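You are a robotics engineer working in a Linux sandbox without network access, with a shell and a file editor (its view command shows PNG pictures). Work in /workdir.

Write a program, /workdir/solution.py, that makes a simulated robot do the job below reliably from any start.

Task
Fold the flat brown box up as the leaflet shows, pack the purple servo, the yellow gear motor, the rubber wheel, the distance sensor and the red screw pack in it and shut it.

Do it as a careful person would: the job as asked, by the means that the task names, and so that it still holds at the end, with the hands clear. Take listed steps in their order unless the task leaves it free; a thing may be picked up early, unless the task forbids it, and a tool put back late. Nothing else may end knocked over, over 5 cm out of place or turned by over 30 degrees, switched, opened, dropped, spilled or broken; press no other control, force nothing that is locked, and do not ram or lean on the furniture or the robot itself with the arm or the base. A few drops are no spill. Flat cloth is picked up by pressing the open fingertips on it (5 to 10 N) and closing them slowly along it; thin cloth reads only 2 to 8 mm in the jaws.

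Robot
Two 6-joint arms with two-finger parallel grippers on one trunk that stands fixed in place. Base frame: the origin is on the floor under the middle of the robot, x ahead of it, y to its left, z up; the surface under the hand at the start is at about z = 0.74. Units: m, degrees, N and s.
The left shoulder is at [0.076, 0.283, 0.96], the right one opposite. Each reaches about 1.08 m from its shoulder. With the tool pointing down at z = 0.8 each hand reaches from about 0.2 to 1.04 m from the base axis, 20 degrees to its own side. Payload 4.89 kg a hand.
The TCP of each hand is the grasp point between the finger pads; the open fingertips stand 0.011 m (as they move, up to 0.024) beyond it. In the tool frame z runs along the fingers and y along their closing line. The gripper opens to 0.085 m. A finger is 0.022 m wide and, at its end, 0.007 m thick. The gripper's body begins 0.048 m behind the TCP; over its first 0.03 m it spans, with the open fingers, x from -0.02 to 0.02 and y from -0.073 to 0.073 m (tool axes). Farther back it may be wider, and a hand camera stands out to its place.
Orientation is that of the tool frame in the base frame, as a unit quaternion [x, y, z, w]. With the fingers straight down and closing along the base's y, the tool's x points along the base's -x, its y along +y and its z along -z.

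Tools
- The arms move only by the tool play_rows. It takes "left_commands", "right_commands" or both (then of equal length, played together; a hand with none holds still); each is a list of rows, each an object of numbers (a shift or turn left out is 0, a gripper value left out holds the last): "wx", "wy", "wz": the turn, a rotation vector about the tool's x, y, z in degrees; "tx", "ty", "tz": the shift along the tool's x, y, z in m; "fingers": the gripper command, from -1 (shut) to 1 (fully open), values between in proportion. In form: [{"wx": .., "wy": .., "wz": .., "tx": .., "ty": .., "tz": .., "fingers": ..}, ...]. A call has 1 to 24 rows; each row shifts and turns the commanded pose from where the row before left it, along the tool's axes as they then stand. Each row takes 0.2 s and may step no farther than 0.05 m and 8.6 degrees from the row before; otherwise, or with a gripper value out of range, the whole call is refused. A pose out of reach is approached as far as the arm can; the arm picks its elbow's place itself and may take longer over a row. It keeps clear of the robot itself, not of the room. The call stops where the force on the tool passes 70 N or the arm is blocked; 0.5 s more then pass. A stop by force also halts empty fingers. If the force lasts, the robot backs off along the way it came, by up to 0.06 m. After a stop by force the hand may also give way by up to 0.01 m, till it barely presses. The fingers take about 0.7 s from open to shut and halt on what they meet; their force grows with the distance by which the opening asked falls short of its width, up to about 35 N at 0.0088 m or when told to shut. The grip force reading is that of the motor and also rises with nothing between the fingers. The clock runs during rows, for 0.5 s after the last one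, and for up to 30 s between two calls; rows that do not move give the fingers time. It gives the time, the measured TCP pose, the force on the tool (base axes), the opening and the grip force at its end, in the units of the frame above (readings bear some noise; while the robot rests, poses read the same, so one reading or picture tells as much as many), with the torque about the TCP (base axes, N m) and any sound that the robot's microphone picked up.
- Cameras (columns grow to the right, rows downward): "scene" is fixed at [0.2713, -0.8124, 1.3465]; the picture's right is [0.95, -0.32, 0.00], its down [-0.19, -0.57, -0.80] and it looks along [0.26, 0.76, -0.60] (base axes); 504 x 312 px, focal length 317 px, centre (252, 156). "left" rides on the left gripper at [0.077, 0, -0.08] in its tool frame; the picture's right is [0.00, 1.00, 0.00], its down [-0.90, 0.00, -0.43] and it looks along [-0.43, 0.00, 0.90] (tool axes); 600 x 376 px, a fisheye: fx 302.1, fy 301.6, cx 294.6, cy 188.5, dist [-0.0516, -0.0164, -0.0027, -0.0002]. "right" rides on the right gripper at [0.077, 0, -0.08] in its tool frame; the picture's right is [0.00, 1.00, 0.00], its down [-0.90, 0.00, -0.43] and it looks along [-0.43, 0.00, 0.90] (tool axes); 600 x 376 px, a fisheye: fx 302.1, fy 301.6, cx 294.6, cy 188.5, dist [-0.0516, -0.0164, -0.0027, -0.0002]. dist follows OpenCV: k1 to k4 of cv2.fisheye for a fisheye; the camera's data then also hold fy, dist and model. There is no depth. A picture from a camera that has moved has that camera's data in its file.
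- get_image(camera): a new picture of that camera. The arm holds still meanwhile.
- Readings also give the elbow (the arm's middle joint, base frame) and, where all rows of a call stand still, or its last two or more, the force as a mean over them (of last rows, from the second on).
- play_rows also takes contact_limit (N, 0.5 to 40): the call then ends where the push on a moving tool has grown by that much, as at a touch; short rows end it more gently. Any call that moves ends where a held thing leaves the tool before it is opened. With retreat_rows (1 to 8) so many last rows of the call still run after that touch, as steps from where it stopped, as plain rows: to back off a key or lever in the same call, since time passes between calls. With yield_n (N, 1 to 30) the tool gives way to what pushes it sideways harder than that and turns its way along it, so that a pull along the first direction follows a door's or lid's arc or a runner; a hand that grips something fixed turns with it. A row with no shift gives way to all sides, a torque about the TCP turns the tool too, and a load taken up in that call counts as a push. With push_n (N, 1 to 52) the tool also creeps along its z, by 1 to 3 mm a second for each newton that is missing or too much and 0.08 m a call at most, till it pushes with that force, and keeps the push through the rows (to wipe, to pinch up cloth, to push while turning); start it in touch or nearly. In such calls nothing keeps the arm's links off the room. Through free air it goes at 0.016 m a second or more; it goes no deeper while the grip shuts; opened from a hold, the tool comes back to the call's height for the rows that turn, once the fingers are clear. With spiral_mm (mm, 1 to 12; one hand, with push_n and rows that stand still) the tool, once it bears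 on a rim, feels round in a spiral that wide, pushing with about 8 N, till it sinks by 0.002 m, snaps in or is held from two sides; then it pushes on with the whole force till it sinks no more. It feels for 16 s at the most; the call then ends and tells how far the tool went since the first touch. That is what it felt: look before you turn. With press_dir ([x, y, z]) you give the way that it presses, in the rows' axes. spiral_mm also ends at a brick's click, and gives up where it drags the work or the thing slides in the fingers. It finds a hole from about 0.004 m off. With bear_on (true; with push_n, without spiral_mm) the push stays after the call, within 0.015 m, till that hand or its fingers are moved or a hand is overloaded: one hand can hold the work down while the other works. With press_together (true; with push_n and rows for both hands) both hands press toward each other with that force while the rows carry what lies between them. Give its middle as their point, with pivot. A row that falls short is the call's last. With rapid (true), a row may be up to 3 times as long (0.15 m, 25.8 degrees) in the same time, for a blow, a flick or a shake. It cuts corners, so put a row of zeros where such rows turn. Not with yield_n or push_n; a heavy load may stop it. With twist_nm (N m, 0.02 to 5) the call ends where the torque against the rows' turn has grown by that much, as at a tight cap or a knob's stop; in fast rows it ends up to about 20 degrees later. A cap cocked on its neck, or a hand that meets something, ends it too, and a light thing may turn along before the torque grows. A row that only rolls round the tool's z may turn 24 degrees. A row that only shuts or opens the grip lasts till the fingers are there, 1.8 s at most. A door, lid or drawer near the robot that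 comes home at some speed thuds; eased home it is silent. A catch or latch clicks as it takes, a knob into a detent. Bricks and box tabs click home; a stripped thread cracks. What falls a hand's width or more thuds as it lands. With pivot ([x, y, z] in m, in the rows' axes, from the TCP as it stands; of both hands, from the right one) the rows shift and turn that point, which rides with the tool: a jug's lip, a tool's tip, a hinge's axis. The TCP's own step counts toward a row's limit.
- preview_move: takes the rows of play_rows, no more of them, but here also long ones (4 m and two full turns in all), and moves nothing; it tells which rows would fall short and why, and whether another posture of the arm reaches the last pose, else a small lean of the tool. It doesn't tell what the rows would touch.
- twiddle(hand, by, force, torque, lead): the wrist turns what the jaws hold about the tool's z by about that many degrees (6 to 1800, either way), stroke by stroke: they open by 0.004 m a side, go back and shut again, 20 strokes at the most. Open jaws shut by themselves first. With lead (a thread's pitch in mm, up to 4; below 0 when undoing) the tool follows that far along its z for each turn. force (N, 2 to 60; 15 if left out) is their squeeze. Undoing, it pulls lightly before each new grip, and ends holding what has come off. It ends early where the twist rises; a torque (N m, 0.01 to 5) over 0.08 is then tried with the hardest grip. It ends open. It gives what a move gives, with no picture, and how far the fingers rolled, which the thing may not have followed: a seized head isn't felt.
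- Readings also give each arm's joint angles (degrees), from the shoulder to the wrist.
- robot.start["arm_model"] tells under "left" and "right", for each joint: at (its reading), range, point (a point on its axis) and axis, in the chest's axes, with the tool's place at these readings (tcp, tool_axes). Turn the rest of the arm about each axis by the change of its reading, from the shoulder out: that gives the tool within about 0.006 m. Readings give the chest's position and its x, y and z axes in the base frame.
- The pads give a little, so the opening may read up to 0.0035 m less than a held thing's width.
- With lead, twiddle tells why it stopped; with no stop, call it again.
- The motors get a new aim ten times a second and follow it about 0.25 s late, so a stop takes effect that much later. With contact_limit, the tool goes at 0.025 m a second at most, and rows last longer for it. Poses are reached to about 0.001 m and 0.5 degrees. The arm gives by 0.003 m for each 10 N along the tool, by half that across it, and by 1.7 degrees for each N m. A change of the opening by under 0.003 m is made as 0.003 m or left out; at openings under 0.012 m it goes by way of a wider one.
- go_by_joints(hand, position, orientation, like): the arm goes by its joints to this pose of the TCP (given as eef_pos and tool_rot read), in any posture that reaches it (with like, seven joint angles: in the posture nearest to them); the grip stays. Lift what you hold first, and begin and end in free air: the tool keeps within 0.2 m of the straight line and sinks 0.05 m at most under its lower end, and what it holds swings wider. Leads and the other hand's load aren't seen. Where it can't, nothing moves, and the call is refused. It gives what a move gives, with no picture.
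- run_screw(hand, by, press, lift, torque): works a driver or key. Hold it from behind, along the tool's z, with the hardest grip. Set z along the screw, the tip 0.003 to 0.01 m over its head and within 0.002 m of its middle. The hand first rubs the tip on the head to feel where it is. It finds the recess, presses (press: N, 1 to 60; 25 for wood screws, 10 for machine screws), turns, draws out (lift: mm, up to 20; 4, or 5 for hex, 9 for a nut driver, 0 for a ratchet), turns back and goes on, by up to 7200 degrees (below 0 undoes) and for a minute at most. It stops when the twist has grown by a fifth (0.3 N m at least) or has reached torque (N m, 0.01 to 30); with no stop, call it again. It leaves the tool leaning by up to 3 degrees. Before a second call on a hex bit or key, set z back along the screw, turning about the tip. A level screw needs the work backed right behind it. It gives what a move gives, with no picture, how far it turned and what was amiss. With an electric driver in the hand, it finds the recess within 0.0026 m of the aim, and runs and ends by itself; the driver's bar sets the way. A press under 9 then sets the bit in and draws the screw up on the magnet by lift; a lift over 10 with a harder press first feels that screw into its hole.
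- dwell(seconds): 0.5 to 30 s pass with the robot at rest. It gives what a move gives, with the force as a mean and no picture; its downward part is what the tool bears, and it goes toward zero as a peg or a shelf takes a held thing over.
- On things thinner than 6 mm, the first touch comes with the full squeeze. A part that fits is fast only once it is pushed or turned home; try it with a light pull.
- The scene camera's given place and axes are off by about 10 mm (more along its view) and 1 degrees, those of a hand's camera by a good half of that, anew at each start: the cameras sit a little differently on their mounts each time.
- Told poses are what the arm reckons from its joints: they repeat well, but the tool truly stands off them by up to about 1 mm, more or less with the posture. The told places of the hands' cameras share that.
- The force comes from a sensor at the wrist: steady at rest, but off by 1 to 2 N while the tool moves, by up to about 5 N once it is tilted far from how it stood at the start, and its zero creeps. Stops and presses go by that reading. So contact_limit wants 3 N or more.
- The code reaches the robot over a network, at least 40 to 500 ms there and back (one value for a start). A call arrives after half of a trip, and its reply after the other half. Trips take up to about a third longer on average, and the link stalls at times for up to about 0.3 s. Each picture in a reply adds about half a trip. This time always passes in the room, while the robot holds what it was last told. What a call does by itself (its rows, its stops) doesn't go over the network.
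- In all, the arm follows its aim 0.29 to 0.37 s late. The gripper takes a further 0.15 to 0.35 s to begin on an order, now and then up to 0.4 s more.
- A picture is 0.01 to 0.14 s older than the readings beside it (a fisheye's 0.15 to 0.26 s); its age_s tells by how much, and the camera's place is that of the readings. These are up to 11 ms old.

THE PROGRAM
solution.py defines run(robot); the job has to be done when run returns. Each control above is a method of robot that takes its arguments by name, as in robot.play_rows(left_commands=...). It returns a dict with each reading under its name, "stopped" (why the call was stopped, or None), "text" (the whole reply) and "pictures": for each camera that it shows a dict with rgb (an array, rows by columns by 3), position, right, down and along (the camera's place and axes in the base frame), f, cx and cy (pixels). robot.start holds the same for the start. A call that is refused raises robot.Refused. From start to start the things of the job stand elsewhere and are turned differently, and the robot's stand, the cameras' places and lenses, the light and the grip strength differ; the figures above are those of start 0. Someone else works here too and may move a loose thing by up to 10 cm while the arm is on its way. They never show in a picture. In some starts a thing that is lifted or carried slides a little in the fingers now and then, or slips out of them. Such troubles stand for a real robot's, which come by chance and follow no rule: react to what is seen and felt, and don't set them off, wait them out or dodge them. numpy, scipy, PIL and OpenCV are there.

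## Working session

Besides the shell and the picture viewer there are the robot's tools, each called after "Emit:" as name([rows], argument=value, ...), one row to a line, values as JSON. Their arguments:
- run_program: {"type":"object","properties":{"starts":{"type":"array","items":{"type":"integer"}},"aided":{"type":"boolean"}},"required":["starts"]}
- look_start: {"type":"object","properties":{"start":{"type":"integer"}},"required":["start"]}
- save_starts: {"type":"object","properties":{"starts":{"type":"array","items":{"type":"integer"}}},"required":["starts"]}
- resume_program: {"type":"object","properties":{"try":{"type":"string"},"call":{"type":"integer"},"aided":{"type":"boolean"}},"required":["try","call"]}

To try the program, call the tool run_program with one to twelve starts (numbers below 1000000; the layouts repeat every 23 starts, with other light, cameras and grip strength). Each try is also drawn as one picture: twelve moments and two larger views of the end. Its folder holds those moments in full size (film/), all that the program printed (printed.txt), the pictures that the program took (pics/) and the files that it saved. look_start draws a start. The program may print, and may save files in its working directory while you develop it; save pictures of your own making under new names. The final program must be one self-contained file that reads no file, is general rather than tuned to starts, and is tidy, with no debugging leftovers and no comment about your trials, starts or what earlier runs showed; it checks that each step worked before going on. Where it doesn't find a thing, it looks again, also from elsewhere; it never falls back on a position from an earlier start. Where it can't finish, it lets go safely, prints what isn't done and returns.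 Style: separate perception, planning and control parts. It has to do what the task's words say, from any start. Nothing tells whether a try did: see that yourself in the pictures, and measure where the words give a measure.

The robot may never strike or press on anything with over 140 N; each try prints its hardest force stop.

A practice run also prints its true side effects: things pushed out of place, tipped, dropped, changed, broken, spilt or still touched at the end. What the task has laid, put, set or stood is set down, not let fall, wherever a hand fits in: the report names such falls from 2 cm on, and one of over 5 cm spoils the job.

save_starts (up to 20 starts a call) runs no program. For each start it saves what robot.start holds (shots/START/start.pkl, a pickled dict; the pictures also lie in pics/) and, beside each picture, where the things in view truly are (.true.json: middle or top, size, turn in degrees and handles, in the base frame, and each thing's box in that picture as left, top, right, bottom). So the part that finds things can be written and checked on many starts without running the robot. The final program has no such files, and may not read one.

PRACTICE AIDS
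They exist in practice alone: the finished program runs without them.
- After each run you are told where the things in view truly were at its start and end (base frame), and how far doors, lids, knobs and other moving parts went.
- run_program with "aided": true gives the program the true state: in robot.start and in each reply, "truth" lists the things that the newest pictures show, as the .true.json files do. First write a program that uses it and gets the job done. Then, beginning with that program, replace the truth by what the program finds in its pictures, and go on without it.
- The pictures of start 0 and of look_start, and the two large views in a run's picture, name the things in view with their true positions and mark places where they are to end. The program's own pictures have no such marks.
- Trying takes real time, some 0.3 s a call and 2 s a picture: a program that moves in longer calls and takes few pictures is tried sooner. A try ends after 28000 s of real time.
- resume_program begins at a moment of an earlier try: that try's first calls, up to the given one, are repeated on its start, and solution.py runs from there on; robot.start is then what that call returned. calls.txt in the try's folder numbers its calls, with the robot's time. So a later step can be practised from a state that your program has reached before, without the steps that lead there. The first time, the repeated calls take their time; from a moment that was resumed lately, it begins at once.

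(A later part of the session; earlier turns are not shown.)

```bash
cd /workdir; cmp solution.py dev/final_v14.py && echo same; ls runs | grep '^094' ; wc -l solution.py; ls runs/094_start382 runs/094_start382/film | head -40
```

```text
same
094_start382
094_start383
094_start384
094_start385
094_start386
094_start387
094_start388
094_start389
094_start390
094_start391
094_start392
094_start395
1935 solution.py
runs/094_start382:
calls.txt
film
film.png
pics
printed.txt
solution.py

runs/094_start382/film:
00_0s.png
01_85s.png
02_196s.png
03_317s.png
04_466s.png
05_585s.png
06_723s.png
07_829s.png
08_972s.png
09_1079s.png
10_1193s.png
11_1242s.png
```

```bash
cd /workdir; cat dev/mont.py; python3 - <<'E'
from PIL import Image
import glob
for d in sorted(glob.glob('runs/094_*')):
    im=Image.open(d+'/film.png'); print(d, im.size, sorted(glob.glob(d+'/film/*'))[-1])
E
```

```text
import sys
from PIL import Image, ImageDraw
def mont(files, out, cols=3, scale=1.0, rot=False):
    ims=[Image.open(f).convert('RGB') for f in files]
    if rot: ims=[i.rotate(180) for i in ims]
    ims=[i.resize((int(i.width*scale),int(i.height*scale)),Image.LANCZOS) for i in ims]
    w=max(i.width for i in ims);h=max(i.height for i in ims)
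    W=Image.new('RGB',(w*min(cols,len(ims)),h*((len(ims)+cols-1)//cols)))
    for k,i in enumerate(ims):
        W.paste(i,((k%cols)*w,(k//cols)*h)); ImageDraw.Draw(W).text(((k%cols)*w+3,(k//cols)*h+3),files[k].split('/')[-1],fill=(255,255,0))
    W.save(out)
if __name__=='__main__':
    mont(sys.argv[4:], '/tmp/m.png', int(sys.argv[1]), float(sys.argv[2]), sys.argv[3]=='r')
runs/094_start382 (1280, 1000) runs/094_start382/film/11_1242s.png
runs/094_start383 (1280, 1000) runs/094_start383/film/11_1098s.png
runs/094_start384 (1280, 1000) runs/094_start384/film/11_1111s.png
runs/094_start385 (1280, 1000) runs/094_start385/film/11_1272s.png
runs/094_start386 (1280, 1000) runs/094_start386/film/11_1126s.png
runs/094_start387 (1280, 1000) runs/094_start387/film/11_1524s.png
runs/094_start388 (1280, 1000) runs/094_start388/film/11_1092s.png
runs/094_start389 (1280, 1000) runs/094_start389/film/11_1140s.png
runs/094_start390 (1280, 1000) runs/094_start390/film/11_1293s.png
runs/094_start391 (1280, 1000) runs/094_start391/film/11_1058s.png
runs/094_start392 (1280, 1000) runs/094_start392/film/11_1107s.png
runs/094_start395 (1280, 1000) runs/094_start395/film/11_1496s.png
```

View /workdir/runs/094_start382/film.png

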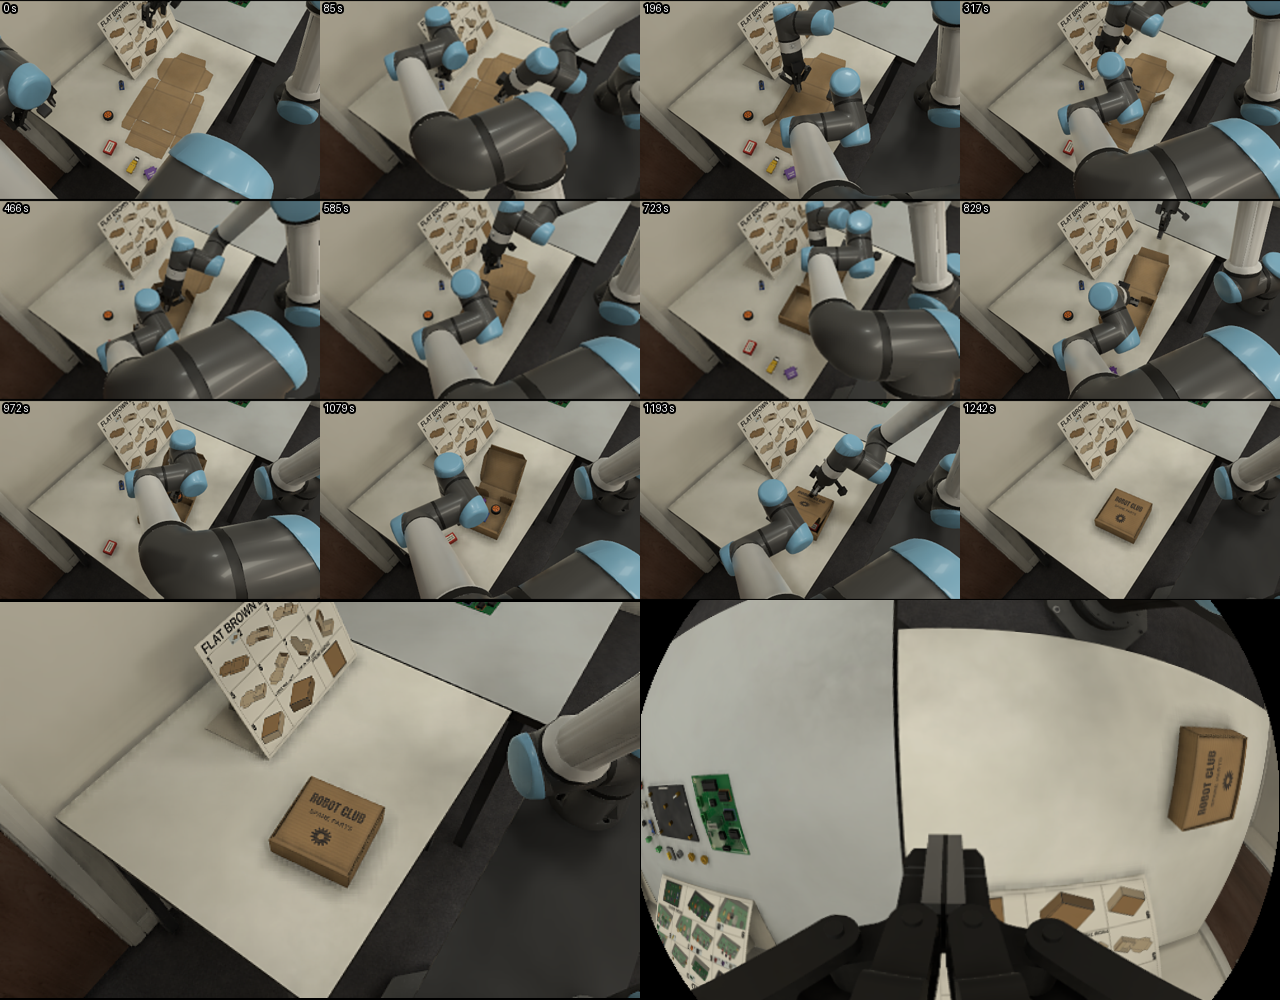

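```bash
cd /workdir; python3 - <<'E'
from PIL import Image, ImageDraw
import glob
ds=sorted(glob.glob('runs/094_*'))
for h in range(2):
    W=Image.new('RGB',(640*3,400*2))
    for k,d in enumerate(ds[h*6:h*6+6]):
        im=Image.open(d+'/film.png').convert('RGB').crop((0,600,640,1000))
        ImageDraw.Draw(im).text((4,4),d[-3:],fill=(255,255,0))
        W.paste(im,((k%3)*640,(k//3)*400))
    W.save(f'/tmp/e{h}.png')
E
for d in runs/094_*; do echo == $d; cat $d/printed.txt | tail -8; done
```

```text
== runs/094_start382
The box is folded, packed and shut.
== runs/094_start383
The box is folded, packed and shut.
== runs/094_start384
The box is folded, packed and shut.
== runs/094_start385
The box is folded, packed and shut.
== runs/094_start386
The box is folded, packed and shut.
== runs/094_start387
The box is folded, packed and shut.
== runs/094_start388
The box is folded, packed and shut.
== runs/094_start389
The box is folded, packed and shut.
== runs/094_start390
The box is folded, packed and shut.
== runs/094_start391
The box is folded, packed and shut.
== runs/094_start392
The box is folded, packed and shut.
== runs/094_start395
The box is folded, packed and shut.
```

View /tmp/e0.png

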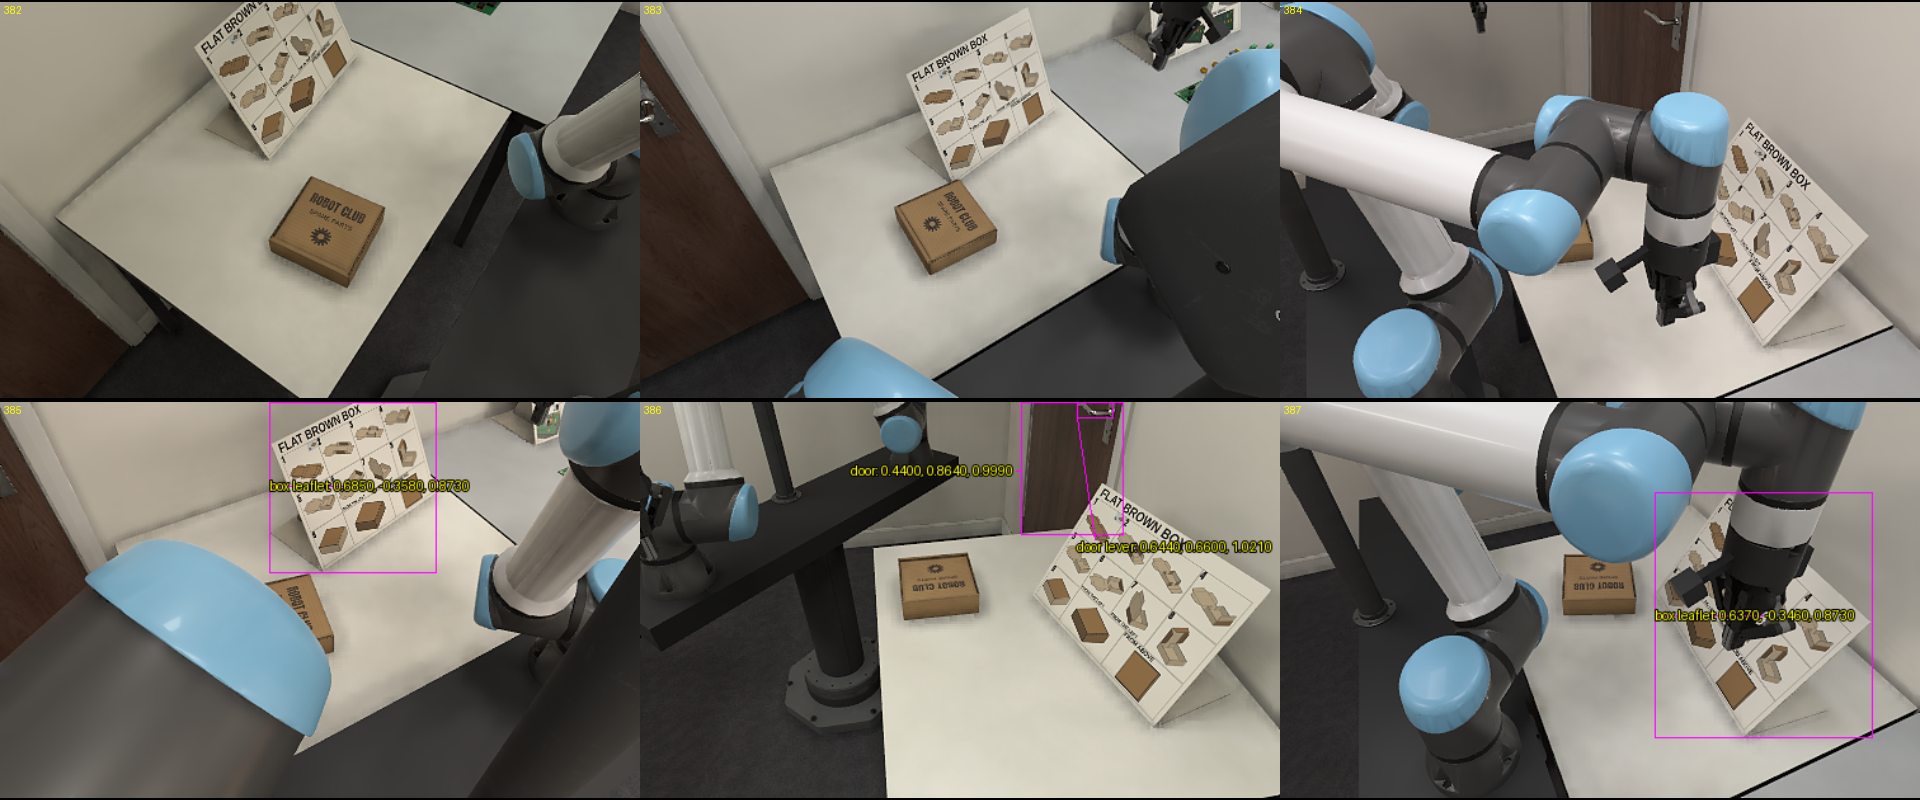

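View /tmp/e1.png

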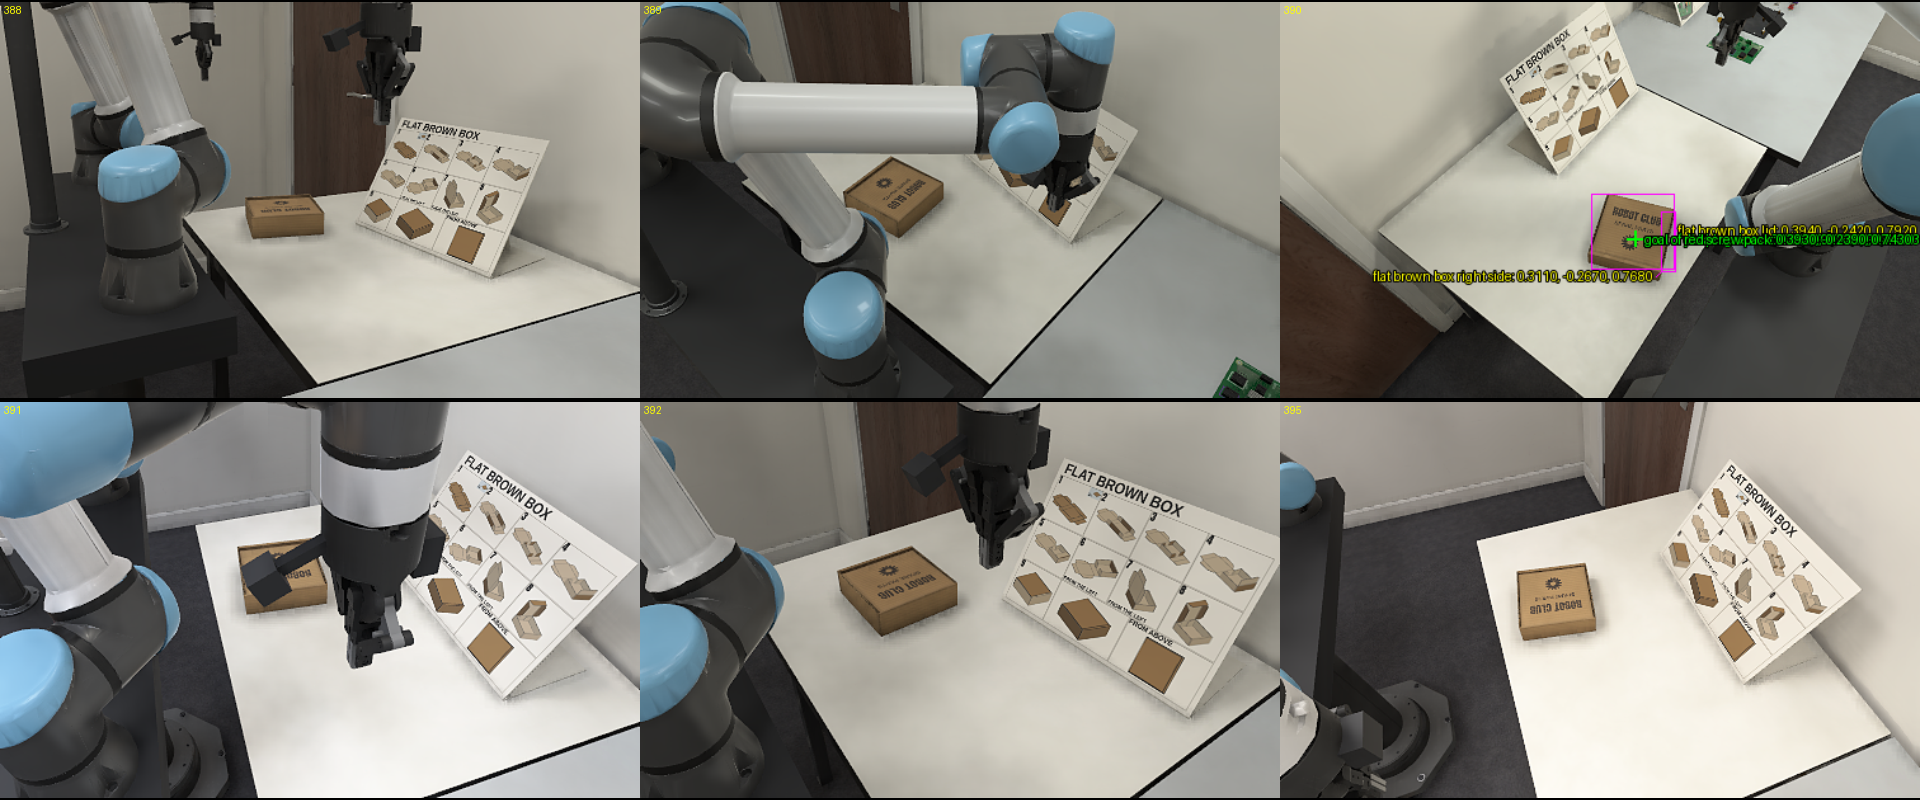

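```bash
cd /workdir; python3 - <<'E'
from PIL import Image, ImageDraw
import glob
W=Image.new('RGB',(640*3,400*2))
for k,s in enumerate([384,385,391]):
    d=f'runs/094_start{s}'
    im=Image.open(d+'/film.png').convert('RGB').crop((640,600,1280,1000))
    ImageDraw.Draw(im).text((4,4),d[-3:],fill=(255,255,0))
    W.paste(im,(k*640,0))
    p=sorted(glob.glob(d+'/pics/*.png'))
    print(s,len(p),p[-4:])
    q=[x for x in p if 'scene' not in x]
    im=Image.open(q[-1]).convert('RGB'); ImageDraw.Draw(im).text((4,4),q[-1],fill=(255,255,0))
    W.paste(im,(k*640,400))
W.save('/tmp/e2.png')
E
head -5 runs/094_start382/calls.txt | cut -c1-300; for d in runs/094_*; do echo == $d; grep -iE 'thud|left the|slip|70 N|blocked|crack' $d/calls.txt | cut -c1-220 | head -8; done
```

```text
384 161 ['runs/094_start384/pics/578_right.png', 'runs/094_start384/pics/581_scene.png', 'runs/094_start384/pics/582_left.png', 'runs/094_start384/pics/583_right.png']
385 167 ['runs/094_start385/pics/588_right.png', 'runs/094_start385/pics/591_scene.png', 'runs/094_start385/pics/592_left.png', 'runs/094_start385/pics/593_right.png']
391 162 ['runs/094_start391/pics/576_right.png', 'runs/094_start391/pics/579_scene.png', 'runs/094_start391/pics/580_left.png', 'runs/094_start391/pics/581_right.png']
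1 1.4 s play_rows
2 3.3 s play_rows
3 4.8 s play_rows
4 7.0 s play_rows
5 7.2 s get_image
== runs/094_start382
== runs/094_start383
== runs/094_start384
== runs/094_start385
== runs/094_start386
== runs/094_start387
== runs/094_start388
== runs/094_start389
== runs/094_start390
== runs/094_start391
== runs/094_start392
== runs/094_start395
```

View /tmp/e2.png

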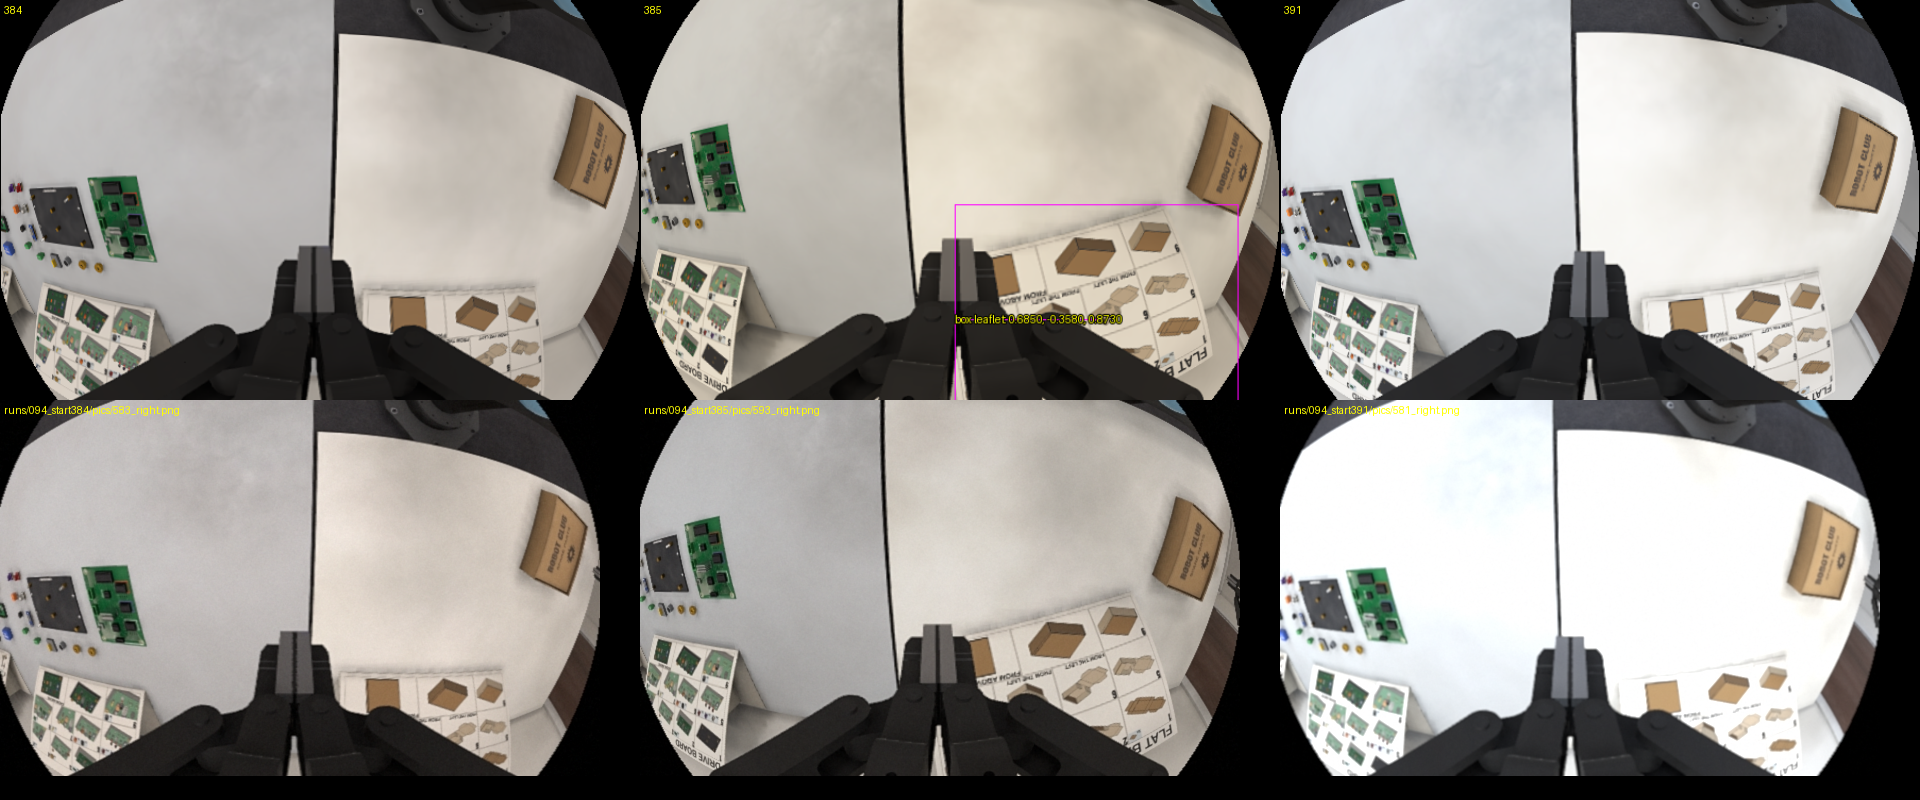

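```bash
cd /workdir; grep -nE 'open\(|pickle|truth|imwrite|imread|\.save\(|start [0-9]|trial|debug|TODO|earlier run|print\(' solution.py; python3 -m pyflakes solution.py 2>&1 | head; sed -n 1,60p solution.py
```

```text
620:def crease_scores(view, box, trials, moving):
621:    """For each trial, how well the moving panels explain card and edges that the other panels do not."""
626:        pixels, ahead = (view.project(trials.points(name, rim(name) + by)) for by in (0, tangents(name)))
629:        points = trials.points(name, spots(name, 11))
630:        facing = np.abs(dot(unit(points - view.eye), trials.placed[name].R[:, None, :, 2]))
1923:                print(f"Not done, as {trouble}: " + "; ".join(label for label, _ in steps[done:]))
1926:            print("The box is folded, packed and shut.")
1931:            print(f"The hands are not parked, as {trouble}.")
python3.13: No module named pyflakes
"""Fold a flat mailer box, pack five parts into it and shut it, with two arms.

All lengths are millimetres, all angles degrees. The box frame has its origin in
the middle of the box's floor on the table: a runs across the box, b toward its
front wall, z up. A hand's pose is that of its closed fingertips.
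"""
import functools
import itertools
import math
from collections import namedtuple

import cv2
import numpy as np
from scipy.linalg import block_diag
from scipy.ndimage import gaussian_filter1d
from scipy.spatial.transform import Rotation

# ------------------------------------------------------------------ geometry

X, Y, Z = np.eye(3)
TABLE = 740.0
HANDS = ("left", "right")
Pose = namedtuple("Pose", "p R")
Block = namedtuple("Block", "centre R half")


class Trouble(Exception):
    """A step could not be done."""


def other(hand):
    return "right" if hand == "left" else "left"


def sin(angle):
    return math.sin(math.radians(angle))


def cos(angle):
    return math.cos(math.radians(angle))


def length(v):
    return np.linalg.norm(v, axis=-1)


def unit(v):
    return v / np.maximum(length(v), 1e-12)[..., None]


def wrap(angle):
    return (angle + 180.0) % 360.0 - 180.0


def turn(axis, angle):
    """The rotation about a unit axis, for one angle or an array of them."""
    x, y, z = axis
    cross, angle = np.array([[0, -z, y], [z, 0, -x], [-y, x, 0]]), np.radians(angle)[..., None, None]
    return np.eye(3) + np.sin(angle) * cross + (1 - np.cos(angle)) * (cross @ cross)
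```

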